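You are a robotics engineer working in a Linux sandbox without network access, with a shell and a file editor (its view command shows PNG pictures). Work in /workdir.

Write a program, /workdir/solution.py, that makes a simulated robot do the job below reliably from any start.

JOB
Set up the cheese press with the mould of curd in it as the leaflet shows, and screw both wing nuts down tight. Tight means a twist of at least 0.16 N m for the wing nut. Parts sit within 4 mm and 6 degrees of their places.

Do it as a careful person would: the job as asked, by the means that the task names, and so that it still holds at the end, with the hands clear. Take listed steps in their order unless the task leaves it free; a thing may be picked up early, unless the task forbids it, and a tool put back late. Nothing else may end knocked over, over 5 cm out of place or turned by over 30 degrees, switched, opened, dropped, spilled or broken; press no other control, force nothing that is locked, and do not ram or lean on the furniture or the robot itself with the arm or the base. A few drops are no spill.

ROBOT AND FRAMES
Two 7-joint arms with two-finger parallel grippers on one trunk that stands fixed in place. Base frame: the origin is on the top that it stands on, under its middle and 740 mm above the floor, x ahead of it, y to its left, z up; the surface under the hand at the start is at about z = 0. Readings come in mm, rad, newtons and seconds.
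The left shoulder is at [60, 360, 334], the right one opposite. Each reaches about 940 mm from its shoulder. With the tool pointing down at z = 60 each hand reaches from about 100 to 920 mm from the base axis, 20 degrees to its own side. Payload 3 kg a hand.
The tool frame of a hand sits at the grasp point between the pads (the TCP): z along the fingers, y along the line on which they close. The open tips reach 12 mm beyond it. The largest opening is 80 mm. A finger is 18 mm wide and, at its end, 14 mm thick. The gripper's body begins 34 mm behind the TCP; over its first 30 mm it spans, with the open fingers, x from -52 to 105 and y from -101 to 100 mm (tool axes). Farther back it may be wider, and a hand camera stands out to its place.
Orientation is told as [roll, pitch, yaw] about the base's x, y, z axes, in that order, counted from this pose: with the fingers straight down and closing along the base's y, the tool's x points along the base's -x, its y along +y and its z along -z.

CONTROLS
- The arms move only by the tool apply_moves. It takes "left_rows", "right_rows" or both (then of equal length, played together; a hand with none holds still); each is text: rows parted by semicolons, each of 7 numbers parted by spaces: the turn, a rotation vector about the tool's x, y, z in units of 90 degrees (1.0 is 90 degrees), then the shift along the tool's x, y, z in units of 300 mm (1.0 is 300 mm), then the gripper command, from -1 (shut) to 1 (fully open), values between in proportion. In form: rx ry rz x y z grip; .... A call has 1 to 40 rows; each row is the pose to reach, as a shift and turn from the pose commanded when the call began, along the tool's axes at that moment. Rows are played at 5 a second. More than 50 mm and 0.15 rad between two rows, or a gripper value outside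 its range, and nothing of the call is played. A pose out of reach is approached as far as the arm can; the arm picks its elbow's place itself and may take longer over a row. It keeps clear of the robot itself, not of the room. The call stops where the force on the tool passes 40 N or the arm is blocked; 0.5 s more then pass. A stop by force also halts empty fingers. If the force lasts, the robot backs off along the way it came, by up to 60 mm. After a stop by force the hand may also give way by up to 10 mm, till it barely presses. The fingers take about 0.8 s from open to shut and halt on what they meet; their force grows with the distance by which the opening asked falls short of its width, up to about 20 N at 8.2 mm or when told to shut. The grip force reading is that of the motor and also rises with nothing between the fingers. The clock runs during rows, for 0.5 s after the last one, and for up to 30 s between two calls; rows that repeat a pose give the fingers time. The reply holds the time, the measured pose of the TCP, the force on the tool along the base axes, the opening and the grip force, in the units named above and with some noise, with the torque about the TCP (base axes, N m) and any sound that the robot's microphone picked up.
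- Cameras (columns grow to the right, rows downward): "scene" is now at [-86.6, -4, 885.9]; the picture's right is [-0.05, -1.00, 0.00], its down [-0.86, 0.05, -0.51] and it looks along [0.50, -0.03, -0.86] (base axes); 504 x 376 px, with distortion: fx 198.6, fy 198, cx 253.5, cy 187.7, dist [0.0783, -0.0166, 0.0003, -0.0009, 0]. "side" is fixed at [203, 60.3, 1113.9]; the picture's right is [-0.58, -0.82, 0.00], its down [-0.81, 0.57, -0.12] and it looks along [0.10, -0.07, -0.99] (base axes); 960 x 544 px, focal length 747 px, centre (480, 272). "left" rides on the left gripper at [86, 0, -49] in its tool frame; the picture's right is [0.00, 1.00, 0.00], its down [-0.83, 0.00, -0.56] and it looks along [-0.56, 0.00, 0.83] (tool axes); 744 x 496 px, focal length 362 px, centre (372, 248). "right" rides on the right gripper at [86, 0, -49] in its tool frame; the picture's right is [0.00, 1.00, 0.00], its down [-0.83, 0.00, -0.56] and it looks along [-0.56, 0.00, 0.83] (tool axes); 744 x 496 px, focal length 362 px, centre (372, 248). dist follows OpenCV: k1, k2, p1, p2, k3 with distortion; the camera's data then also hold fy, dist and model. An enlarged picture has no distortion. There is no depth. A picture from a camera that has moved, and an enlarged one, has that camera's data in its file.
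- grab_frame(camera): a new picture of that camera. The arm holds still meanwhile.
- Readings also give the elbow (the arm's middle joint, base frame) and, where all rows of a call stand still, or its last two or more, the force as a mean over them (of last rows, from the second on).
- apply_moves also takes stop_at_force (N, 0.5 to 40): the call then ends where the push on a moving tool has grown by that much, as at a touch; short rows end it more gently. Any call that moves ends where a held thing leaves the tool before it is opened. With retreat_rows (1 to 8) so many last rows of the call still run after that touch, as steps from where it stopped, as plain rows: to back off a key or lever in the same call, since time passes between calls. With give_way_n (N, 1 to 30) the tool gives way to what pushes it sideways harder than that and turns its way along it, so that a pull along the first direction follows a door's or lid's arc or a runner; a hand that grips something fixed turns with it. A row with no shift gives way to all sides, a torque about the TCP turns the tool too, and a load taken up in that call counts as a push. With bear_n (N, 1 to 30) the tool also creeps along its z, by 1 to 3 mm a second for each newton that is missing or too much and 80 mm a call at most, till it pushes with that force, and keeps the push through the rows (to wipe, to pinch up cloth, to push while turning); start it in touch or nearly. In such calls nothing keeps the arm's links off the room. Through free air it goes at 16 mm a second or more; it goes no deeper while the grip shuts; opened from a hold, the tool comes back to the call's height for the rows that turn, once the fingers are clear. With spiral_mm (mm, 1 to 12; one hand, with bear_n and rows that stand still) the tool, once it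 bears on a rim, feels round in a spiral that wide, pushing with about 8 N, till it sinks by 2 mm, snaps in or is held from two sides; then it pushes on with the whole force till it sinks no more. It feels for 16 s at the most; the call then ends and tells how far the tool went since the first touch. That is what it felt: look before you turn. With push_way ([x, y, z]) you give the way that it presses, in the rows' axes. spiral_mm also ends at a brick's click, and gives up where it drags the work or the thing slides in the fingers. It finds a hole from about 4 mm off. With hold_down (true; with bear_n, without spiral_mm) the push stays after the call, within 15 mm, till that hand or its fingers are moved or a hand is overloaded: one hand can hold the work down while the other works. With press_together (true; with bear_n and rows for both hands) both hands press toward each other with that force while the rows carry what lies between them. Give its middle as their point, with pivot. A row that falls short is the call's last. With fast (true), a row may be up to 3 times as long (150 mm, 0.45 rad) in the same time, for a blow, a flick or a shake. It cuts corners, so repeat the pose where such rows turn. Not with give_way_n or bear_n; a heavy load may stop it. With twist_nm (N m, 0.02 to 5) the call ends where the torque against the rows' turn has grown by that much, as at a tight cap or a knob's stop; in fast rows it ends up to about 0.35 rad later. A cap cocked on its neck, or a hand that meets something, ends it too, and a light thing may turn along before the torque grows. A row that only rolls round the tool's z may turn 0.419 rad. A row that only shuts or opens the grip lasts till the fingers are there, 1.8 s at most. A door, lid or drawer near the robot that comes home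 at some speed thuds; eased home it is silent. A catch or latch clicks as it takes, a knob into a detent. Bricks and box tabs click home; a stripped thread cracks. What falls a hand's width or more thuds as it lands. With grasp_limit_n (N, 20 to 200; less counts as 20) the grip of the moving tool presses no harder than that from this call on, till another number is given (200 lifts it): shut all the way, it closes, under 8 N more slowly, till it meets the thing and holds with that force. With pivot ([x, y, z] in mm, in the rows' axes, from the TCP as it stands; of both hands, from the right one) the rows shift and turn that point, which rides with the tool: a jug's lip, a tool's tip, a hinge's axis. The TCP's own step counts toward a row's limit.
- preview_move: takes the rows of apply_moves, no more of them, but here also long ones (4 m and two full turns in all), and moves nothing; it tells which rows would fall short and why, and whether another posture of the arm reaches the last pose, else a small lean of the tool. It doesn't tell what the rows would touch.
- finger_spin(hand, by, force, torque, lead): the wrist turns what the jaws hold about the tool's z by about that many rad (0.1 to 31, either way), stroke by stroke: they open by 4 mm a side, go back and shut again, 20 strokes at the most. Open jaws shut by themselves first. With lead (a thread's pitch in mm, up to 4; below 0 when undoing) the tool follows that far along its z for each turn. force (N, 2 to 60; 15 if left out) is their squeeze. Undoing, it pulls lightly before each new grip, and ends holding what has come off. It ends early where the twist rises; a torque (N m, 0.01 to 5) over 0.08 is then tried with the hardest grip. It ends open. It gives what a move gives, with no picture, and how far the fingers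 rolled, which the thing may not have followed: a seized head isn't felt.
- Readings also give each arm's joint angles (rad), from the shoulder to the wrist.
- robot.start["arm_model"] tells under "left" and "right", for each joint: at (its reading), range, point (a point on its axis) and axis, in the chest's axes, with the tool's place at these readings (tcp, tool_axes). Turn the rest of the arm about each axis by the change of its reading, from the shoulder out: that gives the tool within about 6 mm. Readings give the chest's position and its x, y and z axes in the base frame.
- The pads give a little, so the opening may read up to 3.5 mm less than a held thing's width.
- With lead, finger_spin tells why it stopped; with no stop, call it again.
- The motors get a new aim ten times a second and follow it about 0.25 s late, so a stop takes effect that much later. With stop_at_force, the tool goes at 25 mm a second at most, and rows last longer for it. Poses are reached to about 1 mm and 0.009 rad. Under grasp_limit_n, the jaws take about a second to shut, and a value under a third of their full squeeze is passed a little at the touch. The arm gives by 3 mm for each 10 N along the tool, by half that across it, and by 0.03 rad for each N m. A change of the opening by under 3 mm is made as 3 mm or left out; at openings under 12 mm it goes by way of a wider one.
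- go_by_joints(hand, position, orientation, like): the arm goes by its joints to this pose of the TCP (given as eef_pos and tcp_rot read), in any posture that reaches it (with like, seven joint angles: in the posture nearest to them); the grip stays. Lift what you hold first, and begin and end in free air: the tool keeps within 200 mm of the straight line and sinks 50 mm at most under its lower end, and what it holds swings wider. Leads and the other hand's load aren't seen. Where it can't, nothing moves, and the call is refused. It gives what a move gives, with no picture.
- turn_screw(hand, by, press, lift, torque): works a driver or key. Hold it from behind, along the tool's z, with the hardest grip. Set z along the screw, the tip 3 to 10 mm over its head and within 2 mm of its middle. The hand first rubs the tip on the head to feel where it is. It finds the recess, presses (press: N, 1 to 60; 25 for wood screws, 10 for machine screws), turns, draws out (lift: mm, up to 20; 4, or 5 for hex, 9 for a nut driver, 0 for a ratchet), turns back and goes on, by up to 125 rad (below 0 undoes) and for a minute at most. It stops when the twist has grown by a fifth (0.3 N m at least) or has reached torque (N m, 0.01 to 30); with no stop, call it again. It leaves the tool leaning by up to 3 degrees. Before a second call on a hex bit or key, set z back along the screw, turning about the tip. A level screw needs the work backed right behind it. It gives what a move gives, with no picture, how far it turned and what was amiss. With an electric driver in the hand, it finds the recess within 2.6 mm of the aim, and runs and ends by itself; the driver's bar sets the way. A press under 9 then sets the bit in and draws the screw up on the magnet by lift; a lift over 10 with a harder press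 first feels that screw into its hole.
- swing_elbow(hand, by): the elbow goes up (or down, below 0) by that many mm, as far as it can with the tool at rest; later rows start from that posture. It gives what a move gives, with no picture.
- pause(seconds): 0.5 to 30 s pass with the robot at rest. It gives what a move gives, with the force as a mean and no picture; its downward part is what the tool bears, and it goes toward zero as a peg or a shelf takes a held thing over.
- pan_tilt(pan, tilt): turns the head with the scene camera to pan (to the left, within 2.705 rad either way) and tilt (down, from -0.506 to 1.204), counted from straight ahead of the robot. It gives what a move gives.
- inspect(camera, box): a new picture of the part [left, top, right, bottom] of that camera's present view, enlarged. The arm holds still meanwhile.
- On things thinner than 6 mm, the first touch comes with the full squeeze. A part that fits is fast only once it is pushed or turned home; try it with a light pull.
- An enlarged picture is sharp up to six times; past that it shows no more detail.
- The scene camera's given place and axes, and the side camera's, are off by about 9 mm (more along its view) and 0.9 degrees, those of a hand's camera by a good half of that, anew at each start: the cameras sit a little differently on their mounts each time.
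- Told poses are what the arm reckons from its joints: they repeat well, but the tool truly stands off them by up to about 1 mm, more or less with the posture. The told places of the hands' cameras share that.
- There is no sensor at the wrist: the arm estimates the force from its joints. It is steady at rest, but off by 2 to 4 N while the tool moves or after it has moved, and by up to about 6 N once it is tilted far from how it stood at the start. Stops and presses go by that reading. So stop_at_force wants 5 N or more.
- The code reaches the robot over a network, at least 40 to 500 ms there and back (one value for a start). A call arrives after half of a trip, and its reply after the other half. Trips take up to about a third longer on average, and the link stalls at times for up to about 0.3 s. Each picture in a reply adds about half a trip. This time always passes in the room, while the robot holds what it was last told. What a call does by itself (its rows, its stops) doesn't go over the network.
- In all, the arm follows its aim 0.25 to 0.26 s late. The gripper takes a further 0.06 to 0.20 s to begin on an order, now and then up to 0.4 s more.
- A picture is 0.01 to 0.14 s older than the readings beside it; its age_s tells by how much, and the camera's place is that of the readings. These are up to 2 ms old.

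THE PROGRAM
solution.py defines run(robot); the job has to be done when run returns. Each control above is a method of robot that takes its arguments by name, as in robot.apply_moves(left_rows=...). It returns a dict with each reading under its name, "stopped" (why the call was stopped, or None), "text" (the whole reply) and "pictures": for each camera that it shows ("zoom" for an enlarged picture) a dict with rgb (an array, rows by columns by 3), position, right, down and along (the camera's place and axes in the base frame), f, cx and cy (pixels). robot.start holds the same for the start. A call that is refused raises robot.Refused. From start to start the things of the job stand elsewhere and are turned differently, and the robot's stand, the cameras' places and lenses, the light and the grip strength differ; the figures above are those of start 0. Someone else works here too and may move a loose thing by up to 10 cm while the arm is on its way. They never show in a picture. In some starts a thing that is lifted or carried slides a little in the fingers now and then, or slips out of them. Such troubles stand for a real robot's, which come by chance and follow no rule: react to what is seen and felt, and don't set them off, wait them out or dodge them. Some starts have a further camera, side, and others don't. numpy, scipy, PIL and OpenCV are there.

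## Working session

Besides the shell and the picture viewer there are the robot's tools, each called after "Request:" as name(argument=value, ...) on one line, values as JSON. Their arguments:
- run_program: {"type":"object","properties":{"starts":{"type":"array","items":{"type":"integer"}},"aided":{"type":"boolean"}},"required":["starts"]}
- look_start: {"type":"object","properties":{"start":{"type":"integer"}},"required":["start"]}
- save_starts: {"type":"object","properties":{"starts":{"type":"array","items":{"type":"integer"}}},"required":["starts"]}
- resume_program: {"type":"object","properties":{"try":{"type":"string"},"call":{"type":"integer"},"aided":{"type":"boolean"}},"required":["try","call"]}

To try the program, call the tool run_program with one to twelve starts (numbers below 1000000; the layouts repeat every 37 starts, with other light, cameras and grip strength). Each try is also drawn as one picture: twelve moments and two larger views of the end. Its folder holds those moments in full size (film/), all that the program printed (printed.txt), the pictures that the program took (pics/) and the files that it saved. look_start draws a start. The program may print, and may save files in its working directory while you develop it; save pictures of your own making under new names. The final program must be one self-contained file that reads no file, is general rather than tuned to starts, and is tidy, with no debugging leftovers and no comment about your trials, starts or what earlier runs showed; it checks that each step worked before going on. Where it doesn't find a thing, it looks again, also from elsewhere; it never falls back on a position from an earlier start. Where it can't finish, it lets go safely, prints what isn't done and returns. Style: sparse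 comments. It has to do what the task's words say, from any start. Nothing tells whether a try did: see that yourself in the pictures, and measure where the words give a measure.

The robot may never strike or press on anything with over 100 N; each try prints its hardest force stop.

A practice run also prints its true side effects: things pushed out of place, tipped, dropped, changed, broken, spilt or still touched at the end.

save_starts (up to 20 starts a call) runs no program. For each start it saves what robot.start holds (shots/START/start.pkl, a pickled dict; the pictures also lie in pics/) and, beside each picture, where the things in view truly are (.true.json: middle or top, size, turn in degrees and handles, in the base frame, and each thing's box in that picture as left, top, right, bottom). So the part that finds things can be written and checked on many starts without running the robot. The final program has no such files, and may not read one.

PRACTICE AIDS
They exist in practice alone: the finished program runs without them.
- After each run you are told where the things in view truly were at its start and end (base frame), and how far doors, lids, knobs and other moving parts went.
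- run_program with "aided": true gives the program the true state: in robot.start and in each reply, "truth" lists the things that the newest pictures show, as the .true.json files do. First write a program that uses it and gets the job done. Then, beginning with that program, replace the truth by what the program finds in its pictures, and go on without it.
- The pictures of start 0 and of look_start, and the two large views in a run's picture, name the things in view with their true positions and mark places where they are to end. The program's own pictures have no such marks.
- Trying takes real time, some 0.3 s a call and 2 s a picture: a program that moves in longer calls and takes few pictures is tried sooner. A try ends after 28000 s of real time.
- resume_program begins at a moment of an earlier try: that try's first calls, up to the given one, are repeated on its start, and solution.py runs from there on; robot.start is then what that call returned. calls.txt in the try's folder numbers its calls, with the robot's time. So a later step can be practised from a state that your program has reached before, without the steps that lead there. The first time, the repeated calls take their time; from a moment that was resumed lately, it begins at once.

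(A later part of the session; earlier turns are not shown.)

```bash
cd /workdir; wc -l src/*; cat build.sh rs.sh devtail.py ed.py; cat src/h_job.py
```

```text
  195 src/a_kin.py
  224 src/b_shapes.py
  131 src/c_parts.py
  379 src/d_vision.py
  338 src/e_arm.py
  143 src/f_room.py
  217 src/g_plan.py
  303 src/h_job.py
 1930 total
#!/bin/bash
# build.sh            dev build;  build.sh final;  build.sh RUN STEP  (resume build; prints the call number)
cd /workdir
if [ "$1" = final ]; then cat src/[a-z]_*.py | grep -v '#dev$' > solution.py; exit; fi
cat src/[a-z]_*.py devtail.py > solution.py
if [ -n "$2" ]; then echo "RESUME='$(base64 -w0 runs/$1/state$2.pkl)'" >> solution.py
 python3 -c "import pickle;print('time',pickle.load(open('runs/$1/state$2.pkl','rb'))['time'])"; fi
[ -f extra.py ] && cat extra.py >> solution.py; true
#!/bin/bash
# rs.sh RUN STEP : resume build + call number
t=$(./build.sh $1 $2 | cut -d' ' -f2); awk -v t=$t '$2+0<=t+0.001{n=$1} END{print "call",n}' runs/$1/calls.txt


# ---- dev only
import pickle,base64,time as _time
np.set_printoptions(suppress=True,precision=2,linewidth=220)
DEV={'n':0,'t':0,'snap':0,'text':0}
RESUME=None
def _f(a): return f'{a:.2f}' if isinstance(a,(float,np.floating)) else (str(np.r_[a[:3],np.degrees(a[3:])]) if isinstance(a,np.ndarray) and a.shape==(6,) else str(a))
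def log(*a): print(f"[{DEV['t']:.0f}]",*map(_f,a),flush=True)
def dev_predict(arm,steps):
    q=DEV['q0']=arm.q
    for T in steps: q=arm.chain.follow(q,T)[0]
    DEV['q']=q
def dev_call(arm,control,args,reply):
    DEV['t']=reply['time']
    if control=='apply_moves' and not reply.get('stopped') and abs(arm.q-DEV['q']).max()>.05: log('  drift',arm.side,DEV['q0'],'->',DEV['q'],'got',arm.q)
    if control=='go_by_joints' and abs(arm.q-arm.chain.from_reading(args['like'])).max()>.05: log('  posture',arm.side,arm.chain.from_reading(args['like']),'got',arm.q)
    if "short" in reply["text"] or "clear" in reply["text"]: log("  TEXT",[l[:200] for l in reply["text"].split("\n") if "short" in l or "clear" in l])
    if reply.get('stopped'):
        log('  stop',control,reply['stopped'].split('): ')[-1][:50],np.array(reply[arm.side+'_wrist_force']),*([] if 'force' in reply['stopped'] else [arm.q]))
    for l in reply['text'].split('\n'):
        if any(w in l.lower() for w in('sound','heard','thud','crack','click')): log('  SOUND',l[:120])
def dev_snap(name,view,thing,*a,others=()):
    DEV['snap']+=1; im=view.rgb.copy(); uv=edge_points(thing.model,thing.T,view,others,(0.35*thing.model.reach**.62+.3)/1.5)[0]
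    for p in uv: cv2.circle(im,tuple((p*16).astype(int)),20,(255,0,255),-1,cv2.LINE_AA,4)
    cv2.putText(im,f"{DEV['snap']} {name}",(5,24),0,.8,(255,255,0),2); cv2.imwrite(f"s{DEV['snap']:03d}.jpg",im[...,::-1])
    log(f"  s{DEV['snap']}",name,f'{thing.support:.2f}/{thing.count}',*a)
PARTS={p.name:p for p in BY_SIZE}
def dev_state(job):
    r=job.room; pk=lambda L:[(t.model.name,t.T) for t in L]
    st=dict(start={k:v for k,v in r.robot.start.items() if k not in('pictures','truth')},pics={a.side:{**r.robot.start['pictures'][a.side],'rgb':None} for a in r.arms},
        arms=[(a.camera.told,a.camera.mount,a.camera.tint,a.aim,a.jaws) for a in r.arms],mat=r.mat.T,frame=r.frame.T,loose=pk(r.loose),stacked=pk(r.stacked),
        furniture=[(np.c_[t.model.low,t.model.high].ravel(),t.T) for t in r.furniture],time=DEV['t'])
    pickle.dump(st,open(f'state{len(r.stacked)}.pkl','wb')); log('=== STEP',len(r.stacked),STEPS[min(len(r.stacked),14)][0].name)
def dev_job(robot):
    if RESUME is None: return Job(robot)
    st=pickle.loads(base64.b64decode(RESUME))
    class R:
        start={**st['start'],**robot.start,'pictures':{k:{**v,'rgb':np.zeros((496,744,3),np.uint8)} for k,v in st['pics'].items()}}
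        def __getattr__(s,k): return getattr(robot,k)
    job=Job(R()); r=job.room
    for a,v in zip(r.arms,st['arms']): a.camera.told,a.camera.mount,a.camera.tint,a.aim,a.jaws=v
    r.mat,r.frame=Thing(MAT,st['mat']),Thing(FRAME,st['frame']); r.loose,r.stacked=([Thing(PARTS[n],T) for n,T in st[k]] for k in('loose','stacked'))
    r.furniture=[block(*b,at=T) for b,T in st['furniture']]; DEV['t']=st['time']; return job
def dev_hook(*a): pass
def sub(f,a,b,n=1):
    s=open(f).read(); assert a in s,(f,a); open(f,'w').write(s.replace(a,b,n))
def cut(f,a,b,new):
    s=open(f).read(); i=s.index(a); j=s.index(b,i) if b else len(s); open(f,'w').write(s[:i]+new+s[j:])
A,B,C,D,E,F,G,H=['/workdir/src/'+n+'.py' for n in 'a_kin b_shapes c_parts d_vision e_arm f_room g_plan h_job'.split()]


# ----------------------------------------------------------------- the job

class Moved(Setback):
    """A thing lies elsewhere than was planned for."""


def swing(a, b):
    """The least rotation that takes one direction to another."""
    axis = np.cross(a, b)
    return turn(unit(axis) * np.arctan2(norm(axis), a @ b))


def nearest_alike(part, T, near, spins=False):
    """Of the poses at which the part looks as it does at T, the one nearest to another pose."""
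    if not (part.round or spins):
        return min(T @ part.alike, key=lambda option: gap(option, near)[1])
    if part.flip is not None and T[:3, 2] @ near[:3, 2] < 0:
        T = T @ part.flip
    return pose(T[:3, 3], swing(near[:3, 2], T[:3, 2]) @ near[:3, :3])


def refit(thing, views, others, shift=2.5, tilt=0.06):
    """Fits a part afresh; one that lies all but flat is taken to lie flat."""
    part = thing.model
    turns = [spin(EZ, k * PI / 2) for k in range(4 if part is SPRING else 1)]
    found = max((fit(part, thing.T @ S, views, shift, tilt, others) for S in turns), key=lambda f: f.support)
    up = np.round(found.T[2, :3] * (1, 1, 1))
    if part.round and not up[2]:
        up = unit(found.T[2, :3] * (1, 1, 0))
    if up.any() and unit(up) @ found.T[2, :3] > np.cos(0.015 + 0.8 / part.reach):
        T = nudge(part, found.T, np.r_[0, 0, 0, rotvec(swing(found.T[:3, :3] @ unit(up), EZ))])
        flat = fit(part, T, views, 0.8, (1e-4, 1e-4, 0.02), others)
        if flat.support > 0.9 * found.support:
            return flat
    return found


class Descent:
    """The line down which a held part goes to its seat."""

    def __init__(self, arm, target, top):
        self.arm, self.target, self.top, self.aside = arm, target, top, np.zeros(3)

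    def tool_at(self, height):
        held = self.arm.held
        T = moved(self.target, EZ * height + self.aside)
        return nearest_alike(held.model, T, self.top @ held.T, held.model is NUT) @ held.back

    @property
    def height(self):
        held = self.arm.held
        return apply(self.arm.T, held.middle)[2] - apply(self.target, held.model.middle)[2]

    def lower(self, height, speed, force):
        T = self.tool_at(height)
        self.arm.way_out = [moved(T, EZ * (self.top - T)[2, 3])]
        return self.arm.feel(T, speed=speed, force=force)


class Job:
    def __init__(self, robot):
        self.room = Room(robot)
        self.planner = Planner(self.room)

    # Taking a part

    def locate(self, arm, thing, views):
        """Looks at a loose part from where the hand is, and tells where it now lies."""
        room, part = self.room, thing.model
        others = room.things(thing)
        view = arm.look(thing.corners(), 10)
        seen = refit(thing, [view], others)
        dev_snap("locate", view, seen, trust(seen, [view]))  #dev
        if trust(seen, [view]) < 0.33 or norm(seen.middle - thing.middle) > 4:
            views[:] = [arm.look()]
            bounds = thing.middle[:2] + np.array([[-150], [150]])
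            options = [seen] + [refit(found, views, others) for found in room.find(part, views, 1, bounds, thing)]
            seen = max(options, key=lambda option: trust(option, views))
            dev_snap("search", views[0], seen, trust(seen, views))  #dev
            if trust(seen, views) < 0.2:
                room.loose.remove(thing)
                raise Moved(f"the {part.name} is no longer where it was")
        if norm(seen.middle - thing.middle) > 4 + 4 * (not views):
            views.clear()
        views.append(view)
        if len(views) > 1:
            seen = refit(seen, views, others, 1.5, 0.04)
        room.loose[room.loose.index(thing)] = seen
        if part.apart(seen.T, thing.T) > 10 + part.reach / 10:
            raise Moved(f"the {part.name} has moved")
        return seen

    def asides(self, arm):
        """Up to two poses beside the present one to which the hand is free to go."""
        room, top = self.room, arm.aim
        across, ahead = top[:3, 1], np.cross(top[:3, 1], EZ)
        poses = [moved(top, by) for by in (42 * across, -42 * across, 30 * EZ - 30 * ahead, 30 * EZ + 30 * ahead)]
        return [T for T in poses if hand_clearance(room.fixtures(), np.array(in_steps(top, [T], 12, 1)), arm.jaws).min() > 5
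                and arm.can_follow([T, top], room.obstacles(arm))][:2]

    def approach(self, thing, way):
        """Brings the open fingers round a part, looking at it on the way. Tells where it and the grasp are."""
        room, arm, grasp, part = self.room, way.arm, way.grasp, thing.model
        room.park(arm.other)
        arm.grip(grasp.wide)
        room.travel(arm, way.q)
        views, top, G = [], way.leg[0], way.leg[-1]
        thing = self.locate(arm, thing, views)
        for T in self.asides(arm):
            arm.way_out = [top]
            arm.move(T)
            thing = self.locate(arm, thing, views)
        arm.move(top)
        for low in (False, True):
            G = nearest_alike(part, thing.T, G @ inv(grasp.entry)) @ grasp.entry
            stops = [near_pose(G), G]
            if (hand_clearance(room.fixtures(), np.array(in_steps(arm.aim, stops, 10, 1)), grasp.wide).min() < -0.9
                    or not arm.can_follow(stops, room.obstacles(arm, thing))):
                raise Moved(f"the way to the {part.name} isn't free")
            arm.way_out = [near_pose(G), top]
            if arm.feel(*stops[:1 + low]) and gap(arm.T, stops[low])[0] > 2.5:
                raise Setback(f"the fingers met something on their way to the {part.name}")
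            if not low:
                thing = self.locate(arm, thing, views)
        return thing, G

    def pick(self, thing, way):
        arm, grasp, part = way.arm, way.grasp, thing.model
        thing, G = self.approach(thing, way)
        log("pick", part.name, arm.side, thing.middle, "tilt", np.degrees(np.arccos(min(thing.T[2, 2], 1))), "pitch", np.degrees(np.arcsin(grasp.T[2, 0])))  #dev
        slip = inv(arm.T) @ G
        arm.grip(80 if grasp.inside else 0)
        arm.move(arm.aim)
        log("opening", arm.opening, grasp.width)  #dev
        if abs(arm.opening - grasp.width) > 3.5:
            arm.grip(grasp.wide)
            raise Moved(f"the fingers missed the {part.name}")
        centred = pose(slip[:3, 3] * (1, 0, 1), turn(rotvec(slip[:3, :3]) * EY))
        arm.held, arm.grasp = Thing(part, centred @ inv(grasp.T) @ grasp.entry @ inv(G) @ thing.T), grasp
        self.room.loose.remove(thing)
        arm.move(near_pose(G), speed=30)
        arm.move(way.leg[0], speed=50)
        arm.way_out = []
        self.check_hold(arm)

    def check_hold(self, arm):
        """Measures how the part sits in the fingers."""
        part, T = arm.held.model, arm.held.T
        if abs(arm.opening - arm.grasp.width) > 4:
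            raise Setback(f"the {part.name} isn't held as it should be")
        view = arm.look(apply(arm.T, arm.held.corners()), 8).from_hand()
        best = fit(part, T, [view], (0.6, 1, 0.3), 0.01)
        first = best  #dev
        for shift, tilt in (((3, 1, 3), (0.02, 0.08, 0.02)), ((8, 1, 8), (0.02, 0.25, 0.02))):
            slid = fit(part, fit(part, T, [view], shift, tilt, starts=60).T, [view], (0.6, 0.6, 0.3), 0.01)
            if slid.support > 1.2 * best.support + 0.03:
                best = slid
        dev_snap("hold", view, best, first.support, offset(part, T, best.T))  #dev
        if trust(best, [view]) < 0.15:
            raise Setback(f"the {part.name} isn't held as it should be")
        arm.held = best

    def let_go(self, arm):
        thing = arm.held.carried(arm.T)
        arm.held = None
        arm.grip(arm.grasp.ajar)
        arm.move(arm.aim)
        return thing

    def put_down(self, arm, stopovers):
        room, part = self.room, arm.held.model
        way = self.planner.put_down(arm, arm.present_grasp(), stopovers)
        if way.q is None:
            way = self.planner.put_down(arm, arm.grasp, stopovers)
        if way.q is None:
            raise Setback(f"there is no room to put the {part.name} down")
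        room.travel(arm, way.q)
        G = way.leg[-1]
        arm.way_out = [near_pose(G), way.leg[0]]
        if not (arm.feel(near_pose(G), moved(G, EZ * 5)) or arm.feel(moved(G, -EZ * 0.5), speed=6, force=5)):
            log("no touch")  #dev
        thing = self.let_go(arm)
        R = thing.T[:3, :3]
        R = swing(R[:, 2], EZ) @ R if R[2, 2] > 0.8 else R
        room.loose.append(Thing(part, set_down(part, R, thing.middle[None], room.mat)[0]))
        log("put down", part.name, room.loose[-1].middle, thing.T[2, :3])  #dev
        arm.back_out()

    # Putting it into the press

    def track_press(self, view):
        room, before = self.room, self.room.frame
        press = Model([Thing(FRAME)] + room.stacked)
        found = fit(press, before.T, [view], (3, 3, 0.05), (1e-4, 1e-4, 0.015), room.loose, finest=0.3)
        dev_snap("press", view, found, offset(press, before.T, found.T))  #dev
        if found.support < 0.3:
            raise Setback("the press isn't where it was")
        room.set_frame(found.T)

    def line_up(self, arm, seat, way):
        """Measures the seat and the hold, and brings the part just over its entry."""
        room, views = self.room, []
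        *stops, top = way.leg[::3][:2 * len(seat.marks) + 1]
        for k, T in enumerate(stops):
            arm.move(T)
            views.append(arm.look(seat.marks[k // 2].carried(room.frame.T).corners(), 6))
        self.check_hold(arm)
        guide = seat.guide.carried(room.frame.T)
        others = room.press()[1:] if seat.rods else room.press()[:-1]
        found = fit(guide.model, guide.T, views, 1.5, (1e-4, 1e-4, 0.004), others, finest=0.1, points=3)
        dev_snap("guide", views[-1], found, offset(guide.model, guide.T, found.T), others=others)  #dev
        if found.support < 0.2:
            raise Setback(f"the seat of the {seat.part.name} isn't to be seen")
        descent = Descent(arm, found.T @ seat.guide.back @ seat.T, top)
        arm.move(descent.tool_at(ROD_TOP + 28 - seat.z), speed=60)
        if descent.lower(seat.entry + 12, 25, 8):
            raise Setback(f"the {seat.part.name} met something on its way down")
        self.check_hold(arm)
        return descent

    def enter(self, arm, seat, descent):
        """Gets the part past its entry, feeling round for it where it is blocked."""
        goal = max(seat.entry - (14 if len(seat.rods) > 1 else 8), 2)
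        rings = [heading(np.arange(6 * k) * PI / 3 / k + k) * k for k in (1, 2)]
        for count, aside in enumerate(np.vstack([np.zeros(3), *rings]) * seat.part.play):
            descent.aside = aside
            arm.move(descent.tool_at(seat.entry + 5), descent.tool_at(seat.entry + 3), speed=30)
            touched, hold = descent.lower(goal, 6, 5), arm.held
            log("entry", count, aside, descent.height - seat.entry, touched)  #dev
            if seat.rods or touched and count % 3 == 0:
                self.check_hold(arm)
            if descent.height < goal + 3.5 and gap(hold.T, arm.held.T)[1] < 0.035 + 1 / seat.part.reach:
                return
            arm.move(moved(arm.aim, EZ * (seat.entry + 4 - descent.height + np.ptp(arm.held.carried(arm.T).corners()[:, 2]) - seat.part.height)), speed=20)
        raise Setback(f"the {seat.part.name} doesn't go in")

    def install(self, arm, seat):
        room, part = self.room, seat.part
        way = self.planner.place(arm, arm.present_grasp(), seat)
        if way.q is None:
            raise Setback(f"the {part.name} can't be put in as it is held")
        room.travel(arm, way.q)
        self.track_press(arm.look())
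        descent = self.line_up(arm, seat, way)
        dev_hook(self, arm, seat, locals())  #dev
        if part is NUT:
            raise Failed("nut")
        self.enter(arm, seat, descent)
        drop = (room.frame.back @ way.bottom @ inv(way.grasp.T))[2, 3] - seat.z
        for force in (7, 10, 14):
            if descent.height < drop + 6 or not descent.lower(drop + 4, 25, force):
                break
        if drop < 1:
            descent.lower(-4, 6, 5)
        log("height", part.name, descent.height, "entry", seat.entry, "drop", drop)  #dev
        if descent.height > (seat.entry - 8 if part is WASHER else 8 if seat.rods or part is FOLLOWER else 4):
            raise Setback(f"the {part.name} doesn't go down to its seat")
        self.let_go(arm)
        arm.back_out()
        views = [arm.look(apply(descent.target, part.corners), 12)]
        arm.move(way.leg[0])
        self.confirm(seat, descent.target, views + [arm.look(apply(descent.target, part.corners), 12)])

    def confirm(self, seat, target, views):
        """Counts the part as stacked if the pictures show it at its seat."""
        room, part = self.room, seat.part
        seen = refit(Thing(part, target), views, room.press(), 2, 0.03)
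        dev_snap("seated", views[-1], seen, trust(seen, views), offset(part, target, seen.T), others=room.press())  #dev
        if trust(seen, views) < 0.12:
            raise Setback(f"the {part.name} isn't at its seat")
        T = seat.T if seat.rods else room.frame.back @ seen.T
        room.stacked.append(Thing(part, pose((*T[:2, 3], T[2, 3] if part is FOLLOWER else seat.z), level(T))))

    def do_step(self, index):
        room = self.room
        for _ in range(8):
            seat = Seat(index, room.stacked)
            try:
                things = [thing for thing in room.loose if thing.model is seat.part]
                thing, way, stopovers = self.planner.next_move(things, seat)
                self.pick(thing, way)
                if stopovers is None:
                    return self.install(way.arm, seat)
                self.put_down(way.arm, stopovers)
            except Moved as trouble:
                log("SETBACK", trouble)  #dev
                for arm in room.arms:
                    arm.back_out()

    def run(self):
        room = self.room
        if not room.frame:
            room.draw_back()
            room.take_in(room.survey())
        for index in range(len(room.stacked), len(STEPS)):
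            dev_state(self)  #dev
            self.do_step(index)


def run(robot):
    dev_job(robot).run()  #dev
```

```bash
cd /workdir; cat src/e_arm.py src/f_room.py
```

```text
# ---------------------------------------------------------- the robot's body

# Spheres (x, y, z, radius) that cover each link of the right arm, in its own frame. The left arm is its mirror image.
LINK_BALLS = [np.array(balls, float) for balls in (
    [(0, 0, -170, 62), (0, 0, -110, 62), (0, -30, -50, 66), (0, -70, 0, 62), (0, 0, 0, 62)],
    [(0, 0, 70, 62), (0, -50, 35, 66), (0, -110, 0, 66), (0, -170, 0, 64)],
    [(0, 0, -100, 62), (20, 10, -55, 64), (82, 55, 0, 58), (50, 35, -25, 64), (82, 10, 0, 58)],
    [(0, 0, 55, 58), (-40, 35, 30, 64), (-82, 75, 0, 64), (-82, 115, 0, 62)],
    [(0, 0, -225, 62), (0, 30, -185, 58), (0, 65, -135, 42), (0, 85, -90, 38), (0, 92, -45, 42),
     (0, 80, 0, 52), (0, 35, 0, 52)],
    [(0, 0, 10, 52), (45, 10, 5, 52), (88, 35, 0, 50), (88, -15, 0, 50)])]
LINK_RADII = np.concatenate(LINK_BALLS)[:, 3]
SHOULDER_BALLS = len(LINK_BALLS[0]) + len(LINK_BALLS[1])
FOREARM_BALLS = len(LINK_BALLS[4]) + len(LINK_BALLS[5])

HAND_BALLS = np.array(
    [(0, y, -54, 21) for y in np.linspace(-82, 82, 13)]
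    + [(0, y, -80, 25) for y in np.linspace(-78, 78, 7)]
    + [(x, y, z, 8) for x in (-44, -32) for y in (-7, 7) for z in (-44, -55, -66)]
    + [(90, 0, -56, 20), (72, 0, -68, 10), (58, 0, -74, 10), (44, 0, -80, 10), (30, 0, -85, 10)]
    + [(0, 0, -95, 36), (0, 0, -127, 52), (0, 0, -160, 52)]
    + [(x, y, -120, 22) for x in (-13, 13) for y in (-70, -48, 48, 70)], float)
TIP_POINTS = np.array([p for p in itertools.product(
    np.linspace(-9, 9, 5), np.linspace(0, 14, 4), np.linspace(-6, 12, 5))
    if abs(p[0]) == 9 or p[1] in (0, 14) or p[2] == 12])
FINGER_BALLS = np.array([(0, 12, -13, 9), (0, 16, -22, 10), (0, 17, -32, 10)], float)
HAND_MARGIN, TIP_MARGIN, LINK_MARGIN, TRAVEL_MARGIN = 2, 1.2, 10, 22
HOME = np.array([0, -0.3, 0, -2.2, 0, 2.0, 0])
JOINT_WEIGHTS = np.array([1.2, 1.2, 0.8, 1, 0.5, 0.5, 0.3])


def hand_balls(opening, fine=True):
    tip = np.column_stack([TIP_POINTS, np.full(len(TIP_POINTS), TIP_MARGIN)]) if fine else [(0, 7, 3, 15)]
    finger = np.vstack([tip, FINGER_BALLS]) + (0, opening / 2, 0, 0)
    return np.vstack([HAND_BALLS + (0, 0, 0, HAND_MARGIN), finger, finger * (1, -1, 1, 1)])


def hand_clearance(obstacles, poses, opening):
    balls = hand_balls(opening)
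    return clearance(obstacles, spread(poses, balls[:, :3]), balls[:, 3], 8)


def fingers(opening):
    h = opening / 2
    outlines = [[(h - 0.5, -8), (h + 16, -8), (h + 15, 13), (h - 0.5, 13)],
                [(h + 1, -6), (h + 8, -45), (h + 32, -45), (h + 28, -20), (h + 16, -6)]]
    sideways = pose(R=np.column_stack([EY, EZ, EX]))
    return Model([Prism(outline, -10, 10, frame=spin(EZ, angle) @ sideways)
                  for outline in outlines for angle in (0, PI)])


def camera_pose(picture):
    R = np.column_stack([picture["right"], picture["down"], picture["along"]])
    return pose(picture["position"], Rotation.from_matrix(R).as_matrix())


class Setback(Exception):
    """A step went wrong in a way that another attempt may mend."""


class Arm:
    """One arm with its gripper and camera."""

    def __init__(self, room, side):
        self.room, self.side, self.robot = room, side, room.robot
        self.chain = Chain(side, self.robot.start)
        self.aim, self.jaws, self.held, self.grasp = self.T, 80.0, None, None
        self.camera = Camera(inv(self.T) @ camera_pose(self.robot.start["pictures"][side]))
        self.rng, self.way_out = np.random.default_rng(0), []
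        mirror = 1 if side == "right" else -1
        self.links = [balls[:, :3] * ((1, 1, mirror) if k % 2 else (1, mirror, 1)) for k, balls in enumerate(LINK_BALLS)]

    def reading(self, name):
        return np.array(self.room.readings[f"{self.side}_{name}"])

    @property
    def T(self):
        return pose(self.reading("eef_pos"), Rotation.from_euler("xyz", self.reading("tcp_rot")).as_matrix() @ DOWN)

    @property
    def q(self):
        return self.chain.from_reading(self.reading("joint angles"))

    @property
    def opening(self):
        return float(self.reading("opening"))

    @property
    def other(self):
        return next(arm for arm in self.room.arms if arm is not self)

    def present_grasp(self):
        return Grasp(self.held.back, self.grasp.width, self.grasp.ajar, self.grasp.cost, self.grasp.final)

    # Checks

    def link_centres(self, frames):
        return np.concatenate([spread(T, centres) for T, centres in zip(frames, self.links)], -2)

    def body(self, q=None):
        frames, hand = self.chain.frames(self.q if q is None else q), hand_balls(80, False)
        return Balls(np.vstack([self.link_centres(frames), apply(frames[7], hand[:, :3])]),
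                     np.concatenate([LINK_RADII, hand[:, 3]]))

    def clearance(self, q, obstacles, riders=None):
        """The gap that the links, and any spheres that ride on the tool, keep at each posture."""
        frames = self.chain.frames(q)
        centres, radii = self.link_centres(frames), LINK_RADII + LINK_MARGIN
        hand = HAND_BALLS[::2] if riders is None else riders
        outer = np.concatenate([centres[..., -FOREARM_BALLS:, :], spread(frames[7], hand[:, :3])], -2)
        sizes = np.concatenate([radii[-FOREARM_BALLS:], hand[:, 3] + 5])
        own = (norm(outer[..., None, :] - centres[..., None, :SHOULDER_BALLS, :])
               - sizes[:, None] - LINK_RADII[:SHOULDER_BALLS]).min((-1, -2))
        if riders is not None:
            centres = np.concatenate([centres, outer[..., FOREARM_BALLS:, :]], -2)
            radii = np.concatenate([radii, hand[:, 3]])
        return np.minimum(own, clearance(obstacles, centres[..., SHOULDER_BALLS:, :], radii[SHOULDER_BALLS:]))

    def riders(self):
        balls = hand_balls(self.opening, False)
        if self.held is None:
            return balls
        cover = self.held.model.cover
        return np.vstack([balls, np.column_stack([apply(self.held.T, cover[:, :3]), cover[:, 3]])])

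    def trace(self, q, poses, obstacles):
        """Follows tool poses (..., steps, 4, 4) from postures q: the end postures and the room to spare.

        Nearness to a joint's limit and brisk joint motion count as want of room.
        """
        room = np.full(len(q), np.inf)
        q = q.copy()
        for k in range(poses.shape[-3]):
            live = np.flatnonzero(room > 0)
            if len(live):
                step = poses[k] if poses.ndim == 3 else poses[live, k]
                new, miss = self.chain.follow(q[live], step)
                spare = np.min([self.clearance(new, obstacles), (self.chain.slack(new) - 0.1) * 150,
                                (0.36 - abs(new - q[live])[:, :6].max(1)) * 150, (1 - miss) * 100], 0)
                room[live], q[live] = np.minimum(room[live], spare), new
        return q, room

    def can_follow(self, poses, obstacles):
        return self.trace(self.q[None], np.array(in_steps(self.aim, poses, 25, 0.15)), obstacles)[1][0] > -4

    def best_leg(self, legs, costs, obstacles):
        """The cheapest of some straight approaches that the arm can follow: cost, index, first posture."""
        best = (np.inf, None, None)
        order = np.argsort(costs)
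        for batch in (order[k:k + 16] for k in range(0, len(order), 16)):
            if costs[batch[0]] > best[0] - 0.6:
                break
            ends, index = self.chain.postures(legs[batch, -1], 0.09, 0.11)
            if not len(ends):
                continue
            index, room = batch[index], np.minimum(self.clearance(ends, obstacles), (self.chain.slack(ends) - 0.1) * 150)
            ranked = np.argsort(costs[index] + self.strain(ends, room))
            ranked = ranked[room[ranked] > 0]
            for few in (ranked[k:k + size] for k, size in ((0, 40), (40, 160), (200, 600))):
                if not len(few) or best[0] < np.inf and few[0] != ranked[0]:
                    break
                q, spare = self.trace(ends[few], legs[index[few], ::-1], obstacles)
                kept = [k for k in np.argsort(costs[index[few]] + self.strain(q, spare)) if spare[k] > 0][:20]
                if kept:
                    q, chosen = q[kept], index[few][kept]
                    swung = np.vstack([q + way * 0.08 * self.chain.self_motion(q) for way in (-1, 1)])
                    forward = self.trace(swung, legs[np.tile(chosen, 2)], obstacles)[1].reshape(2, -1).min(0)
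                    cost = np.where(forward > 0, costs[chosen] + self.strain(q, np.minimum(spare[kept], forward)), np.inf)
                    if cost.min() < best[0]:
                        best = (cost.min(), chosen[cost.argmin()], q[cost.argmin()])
        return best

    def strain(self, q, room):
        """The cost of postures that are odd, far off, near the shoulder's singularity or short of room."""
        return (0.25 * norm((q - HOME) * JOINT_WEIGHTS) + 0.1 * norm((q - self.q) * JOINT_WEIGHTS)
                + 3 * np.maximum(0.15 - abs(q[:, 1]), 0) + np.clip(1 - room / 25, 0, 2))

    def route(self, goal, obstacles):
        """Postures between which the arm can go straight by its joints, from here to the goal."""
        riders, chain = self.riders(), self.chain
        ends = np.array([self.q, goal])
        tools = chain.tool(ends)
        ups = tools[:, 2, :3]
        level = self.held is not None and self.held.model.stays_level

        def gaps(q):
            room = self.clearance(q, obstacles, riders)
            if level:
                room[(chain.tool(q)[:, 2, :3] @ ups.T).max(1) < np.cos(0.4)] = -np.inf
            return room

        end_gaps = gaps(ends)

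        def is_free(q):
            needed = end_gaps - 2 + 40 * cdist(q * JOINT_WEIGHTS, ends * JOINT_WEIGHTS)
            return gaps(q) >= np.minimum(needed.min(1), TRAVEL_MARGIN)

        def edge_is_free(a, b):
            return is_free(np.linspace(a, b, int(norm((a - b) * JOINT_WEIGHTS) / 0.03) + 2)).all()

        if edge_is_free(*ends):
            return [goal]
        lifted = [ends]
        for _ in range(4):
            tools = tools + pose((0, 0, 50)) - np.eye(4)
            lifted.append(np.clip(chain.follow(lifted[-1], tools)[0], chain.low + 0.1, chain.high - 0.1))
        nodes = np.vstack(lifted)
        for scatter in (0.3, 0.6, 1.0):
            mix = self.rng.uniform(size=(120, 1))
            more = lifted[3][0] * mix + lifted[3][1] * (1 - mix) + self.rng.normal(size=(120, 7)) * scatter
            if level:
                for _ in range(3):
                    T = chain.tool(more)
                    T[:, :3, :3] = turn(np.cross(T[:, :3, :3] @ ups[0], EZ)) @ T[:, :3, :3]
                    more = chain.follow(more, T, (1, 1))[0]
            nodes = np.vstack([nodes, more[chain.slack(more) > 0.1]])
            nodes = np.vstack([ends, nodes[2:][is_free(nodes[2:])]])
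            lengths = cdist(nodes * JOINT_WEIGHTS, nodes * JOINT_WEIGHTS) + 0.4
            passed = set()
            for _ in range(150):
                before = dijkstra(lengths, indices=1, return_predecessors=True)[1]
                if before[0] < 0:
                    break
                path = [0]
                while path[-1] != 1:
                    path.append(before[path[-1]])
                for a, b in zip(path, path[1:]):
                    if (a, b) not in passed and not edge_is_free(nodes[a], nodes[b]):
                        lengths[a, b] = lengths[b, a] = 0
                        break
                    passed.add((a, b))
                else:
                    return list(nodes[path[1:]])
        raise Setback(f"no free way for the {self.side} arm")

    # Motions

    def call(self, control, **arguments):
        try:
            reply = getattr(self.robot, control)(**arguments)
        except self.robot.Refused as refusal:
            raise Setback(f"{control} was refused: {refusal}")
        self.room.readings = {**self.room.readings, **reply}
        stop = reply.get("stopped")
        dev_call(self, control, arguments, reply)  #dev
        if stop:
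            self.aim = self.T
            if "left the tool" in stop:
                raise Setback("the part slipped out of the fingers")
        return stop

    def play(self, steps, jaws=None, **options):
        """Plays tool poses as rows and tells why they were stopped, if they were."""
        jaws = [self.jaws] * len(steps) if jaws is None else jaws
        for k in range(0, len(steps), 40):
            rows = []
            for T, opening in zip(steps[k:k + 40], jaws[k:k + 40]):
                D = inv(self.aim) @ T
                row = [*rotvec(D[:3, :3]) / (PI / 2), *D[:3, 3] / 300, np.clip(opening / 40 - 1, -1, 1)]
                rows.append(" ".join(f"{value:.6f}" for value in row))
            dev_predict(self, steps[k:k + 40])  #dev
            stop = self.call("apply_moves", **{f"{self.side}_rows": ";".join(rows)}, **options)
            self.jaws = opening
            if stop:
                return stop
            self.aim = T
            if gap(self.T, T)[0] > 6 and "bear_n" not in options:
                self.aim = self.T
                return "it fell short"
        return None

    def feel(self, *poses, speed=25, force=7):
        """Moves until the tool touches something, and tells whether it did."""
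        stop = self.play(in_steps(self.aim, poses, speed / 5, 0.05), stop_at_force=force)
        if stop and "force" not in stop:
            raise Setback(f"the {self.side} arm stopped: {stop}")
        return stop is not None

    def move(self, *poses, speed=70):
        stop = self.play(in_steps(self.aim, poses, speed / 5, 0.1))
        if stop:
            raise Setback(f"the {self.side} arm stopped: {stop}")

    def grip(self, opening):
        if abs(opening - self.jaws) > 0.5:
            self.play([self.aim], [opening])

    def back_out(self):
        """Leaves tight quarters the way the hand came in."""
        way, self.way_out = self.way_out, []
        for T in way:
            if T[2, 3] > self.aim[2, 3] - 3:
                self.move(T, speed=45)

    def travel(self, goal, obstacles):
        for via in self.route(goal, obstacles):
            parts = int(norm((via - self.q) * JOINT_WEIGHTS) / 1.0) + 1
            for q in np.linspace(self.q, via, parts + 1)[1:]:
                T = self.chain.tool(q)
                angles = Rotation.from_matrix(T[:3, :3] @ DOWN).as_euler("xyz")
                log("  go", self.q, "->", q) if DEV.get("go") else 0  #dev
                stop = self.call("go_by_joints", hand=self.side, position=T[:3, 3].tolist(),
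                                 orientation=angles.tolist(), like=self.chain.to_reading(q).tolist())
                if stop or norm(self.body().centres - self.body(q).centres).max() > 70:
                    self.aim = self.T
                    raise Setback(f"the {self.side} arm left its way: {stop}")
                self.aim = T

    def look(self, around=None, margin=8):
        """A picture from the hand's camera, enlarged to take in the given points."""
        whole = View(self.robot.start["pictures"][self.side], self.T, self.camera)
        share = 1
        if around is not None:
            around = np.vstack([around + margin * way for way in np.vstack([np.eye(3), -np.eye(3)])])
            uv = np.clip(whole.project(around)[0], 0, whole.size)
            share = max((np.ptp(uv, axis=0) / whole.size).max(), 1 / 5)
        if share > 0.8:
            picture = self.robot.grab_frame(camera=self.side)["pictures"][self.side]
        else:
            size = whole.size * share
            corner = np.clip((uv.min(0) + uv.max(0) - size) / 2, 0, whole.size - size)
            frame = np.rint([*corner, *corner + size]).astype(int).tolist()
            picture = self.robot.inspect(camera=self.side, box=frame)["pictures"]["zoom"]
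        tool = pose(self.T[:3, 3], (camera_pose(picture) @ inv(self.camera.told))[:3, :3])
        held = [self.held.carried(tool)] if self.held else []
        return View(picture, tool, self.camera, [Thing(fingers(self.opening), tool)] + held)


def in_steps(start, poses, shift, angle):
    steps = []
    for end in poses:
        far, wide = gap(start, end)
        count = int(max(far / shift, wide / angle)) + 1
        steps += [between(start, end, k / count) for k in range(1, count + 1)]
        start = end
    return steps


# ---------------------------------------------------------------- the room

def block(*bounds, at=np.eye(4)):
    return Thing(Model([box(*bounds)]), at)


def robot_stand(arms):
    """The arms' feet, as wide as the robot keeps clear of them, and the camera mast between them."""
    stand = [Thing(Model([Cylinder(62, 0, 170), Cylinder(60, 0, 800, at=(-10, 0))]))]
    foot = Model([Cylinder(101, 0, 85), Cylinder(91, 0, 185), box(-155, 20, -95, 95, 0, 120)])
    return stand + [Thing(foot, pose(arm.chain.shoulder * (1, 1, 0))) for arm in arms]


def leaflet(views, mat):
    """The leaflet's board, which leans back behind the mat."""
    slope = mat.T @ pose((MAT.high[0] + 3, 0, 0), turn(EY * 0.42))
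    along = np.arange(-900, 900, 5.0)
    points = np.stack(np.meshgrid([15], along, np.arange(20, 90, 10), indexing="ij"), -1)[0]
    white = share("white or steel", apply(slope, points), views).mean(1)
    middle = along[np.argmax(ndimage.uniform_filter1d(white, 88))]
    return block(0, 120, middle - 245, middle + 245, -20, 345, at=slope)


def rests_under(parts):
    """The blocks under the bars and the rail under the washers."""
    raised = [thing for thing in parts if thing.model.raised and thing.low[2] > MAT_TOP + 5]
    found = [block(x - 8, x + 8, -25, 25, MAT_TOP, MAT_TOP + 10, at=pose(thing.middle * (1, 1, 0), level(thing.T)))
             for thing in raised if thing.model is not WASHER for x in (-50, 50)]
    for a, b in itertools.combinations([thing.middle * (1, 1, 0) for thing in raised if thing.model is WASHER], 2):
        if norm(b - a) < 60:
            found.append(block(-7.5, 7.5, -22, norm(b - a) + 22, MAT_TOP, MAT_TOP + 8, at=pose(a, axes(EZ, b - a))))
    return found


def level(T):
    return turn(EZ * np.arctan2(T[1, 0], T[0, 0]))


# Where the left camera stands and looks (x, y) during a survey, and its roll; mirrored on the right.
SURVEY = [((250, 60, 450), (330, 60), -0.5), ((400, 170, 440), (340, 230), -1.2), ((320, 310, 450), (330, 310), 0),
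          ((400, 470, 440), (330, 400), 1.2), ((260, 550, 450), (330, 520), 0.4)]
BY_SIZE = (MOULD, DISH, DRAIN, FOLLOWER, WOODEN_BAR, METAL_BAR, PUSHER, WASHER, SPRING, NUT)


class Room:
    """The robot, the furniture, the loose parts, and the press with what is stacked in it."""

    def __init__(self, robot):
        self.robot, self.readings = robot, robot.start
        self.arms = [Arm(self, side) for side in ("left", "right")]
        self.stand = robot_stand(self.arms)
        self.furniture = [block(130, 900, -900, 900, -50, 262), block(650, 900, -900, 900, 0, 900)]
        self.mat = self.frame = None
        self.loose, self.stacked = [], []

    def press(self):
        return [self.frame] + [thing.carried(self.frame.T) for thing in self.stacked] if self.frame else []

    def things(self, without=None):
        return [thing for thing in self.loose if thing is not without] + self.press()

    def fixtures(self, without=None):
        return self.stand + self.furniture + self.things(without)

    def obstacles(self, arm, without=None, parked=False):
        return self.fixtures(without) + [arm.other.body(self.park_posture(arm.other) if parked else None)]

    def park_posture(self, arm):
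        return np.array([0.85 * np.sign(arm.chain.shoulder[1]), -0.55, 0, -2.15, 0, 1.6, 0])

    def park(self, arm):
        if abs(arm.q - self.park_posture(arm)).max() > 0.3:
            self.travel(arm, self.park_posture(arm))

    def travel(self, arm, goal):
        arm.travel(goal, self.obstacles(arm))

    def draw_back(self):
        for arm in self.arms:
            x, y, z = arm.T[:3, 3]
            arm.move(pose((min(x, 470), y, max(z, 390)), arm.T[:3, :3]), speed=120)

    def view_from(self, arm, eye, at, roll):
        camera = pose(eye, axes(np.subtract(at, eye), turn(EZ * roll) @ EX))
        _, _, q = arm.best_leg(np.array([[camera @ inv(arm.camera.mount)]]), np.zeros(1), self.obstacles(arm))
        if q is None or arm.clearance(q[None], self.obstacles(arm), arm.riders())[0] < 15:
            return []
        self.travel(arm, q)
        return [arm.look()]

    def survey(self, shift=(0, 0, 0)):
        views = []
        for arm in self.arms:
            self.park(arm.other)
            arm.grip(80)
            side = np.sign(arm.chain.shoulder[1])
            for eye, (x, y), roll in SURVEY:
                views += self.view_from(arm, np.add(eye, shift) * (1, side, 1), (x, side * y, 0), side * roll)
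        return views

    def take_in(self, views):
        """Calibrates the cameras on the mat and the larger parts, and maps the table."""
        cameras = [arm.camera for arm in self.arms]
        marks = [Thing(MAT, pose(mat.middle * (1, 1, 0), level(mat.T @ spin(EZ, PI * (mat.T[0, 0] < 0)))))
                 for mat in find(MAT, views, None, doubt=5)]
        if not marks:
            raise Setback("the mat wasn't found")
        for camera in cameras:
            camera.balance(views, marks[0])
        board = leaflet(views, marks[0])
        for part in (FRAME, DISH, DRAIN, FOLLOWER, WOODEN_BAR):
            marks += find(part, views, marks[0], others=marks[1:], avoid=self.stand + [board], doubt=4)
        for doubt in (8, 2):
            marks = calibrate(cameras, views, marks, doubt)
        self.mat = marks[0]
        self.find_frame(views)
        self.furniture = [block(-400, 1000, -1200, 1200, -50, 0), board,
                          block(-155, 155, -420, 420, -10, MAT_TOP, at=self.mat.T),
                          block(365, 900, -1200, 1200, 0, 1100, at=self.mat.T)]
        self.list_parts(views, [step[0] for step in STEPS])
        self.furniture += rests_under(self.loose)

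    def find_frame(self, views):
        found = find(FRAME, views, self.mat, avoid=self.stand)
        if not found:
            raise Setback("the frame wasn't found")
        self.set_frame(found[0].T)

    def set_frame(self, T):
        if self.frame and T[:3, 0] @ self.frame.T[:3, 0] < 0:
            T = T @ spin(EZ, PI)
        self.frame = Thing(FRAME, T)

    def find(self, part, views, count=1, bounds=TABLE_TOP, without=None):
        return find(part, views, self.mat, count, bounds, self.things(without), self.stand + self.furniture[1:2])

    def list_parts(self, views, wanted):
        self.loose = []
        for part in BY_SIZE:
            if part in wanted:
                self.loose += self.find(part, views, wanted.count(part))
```

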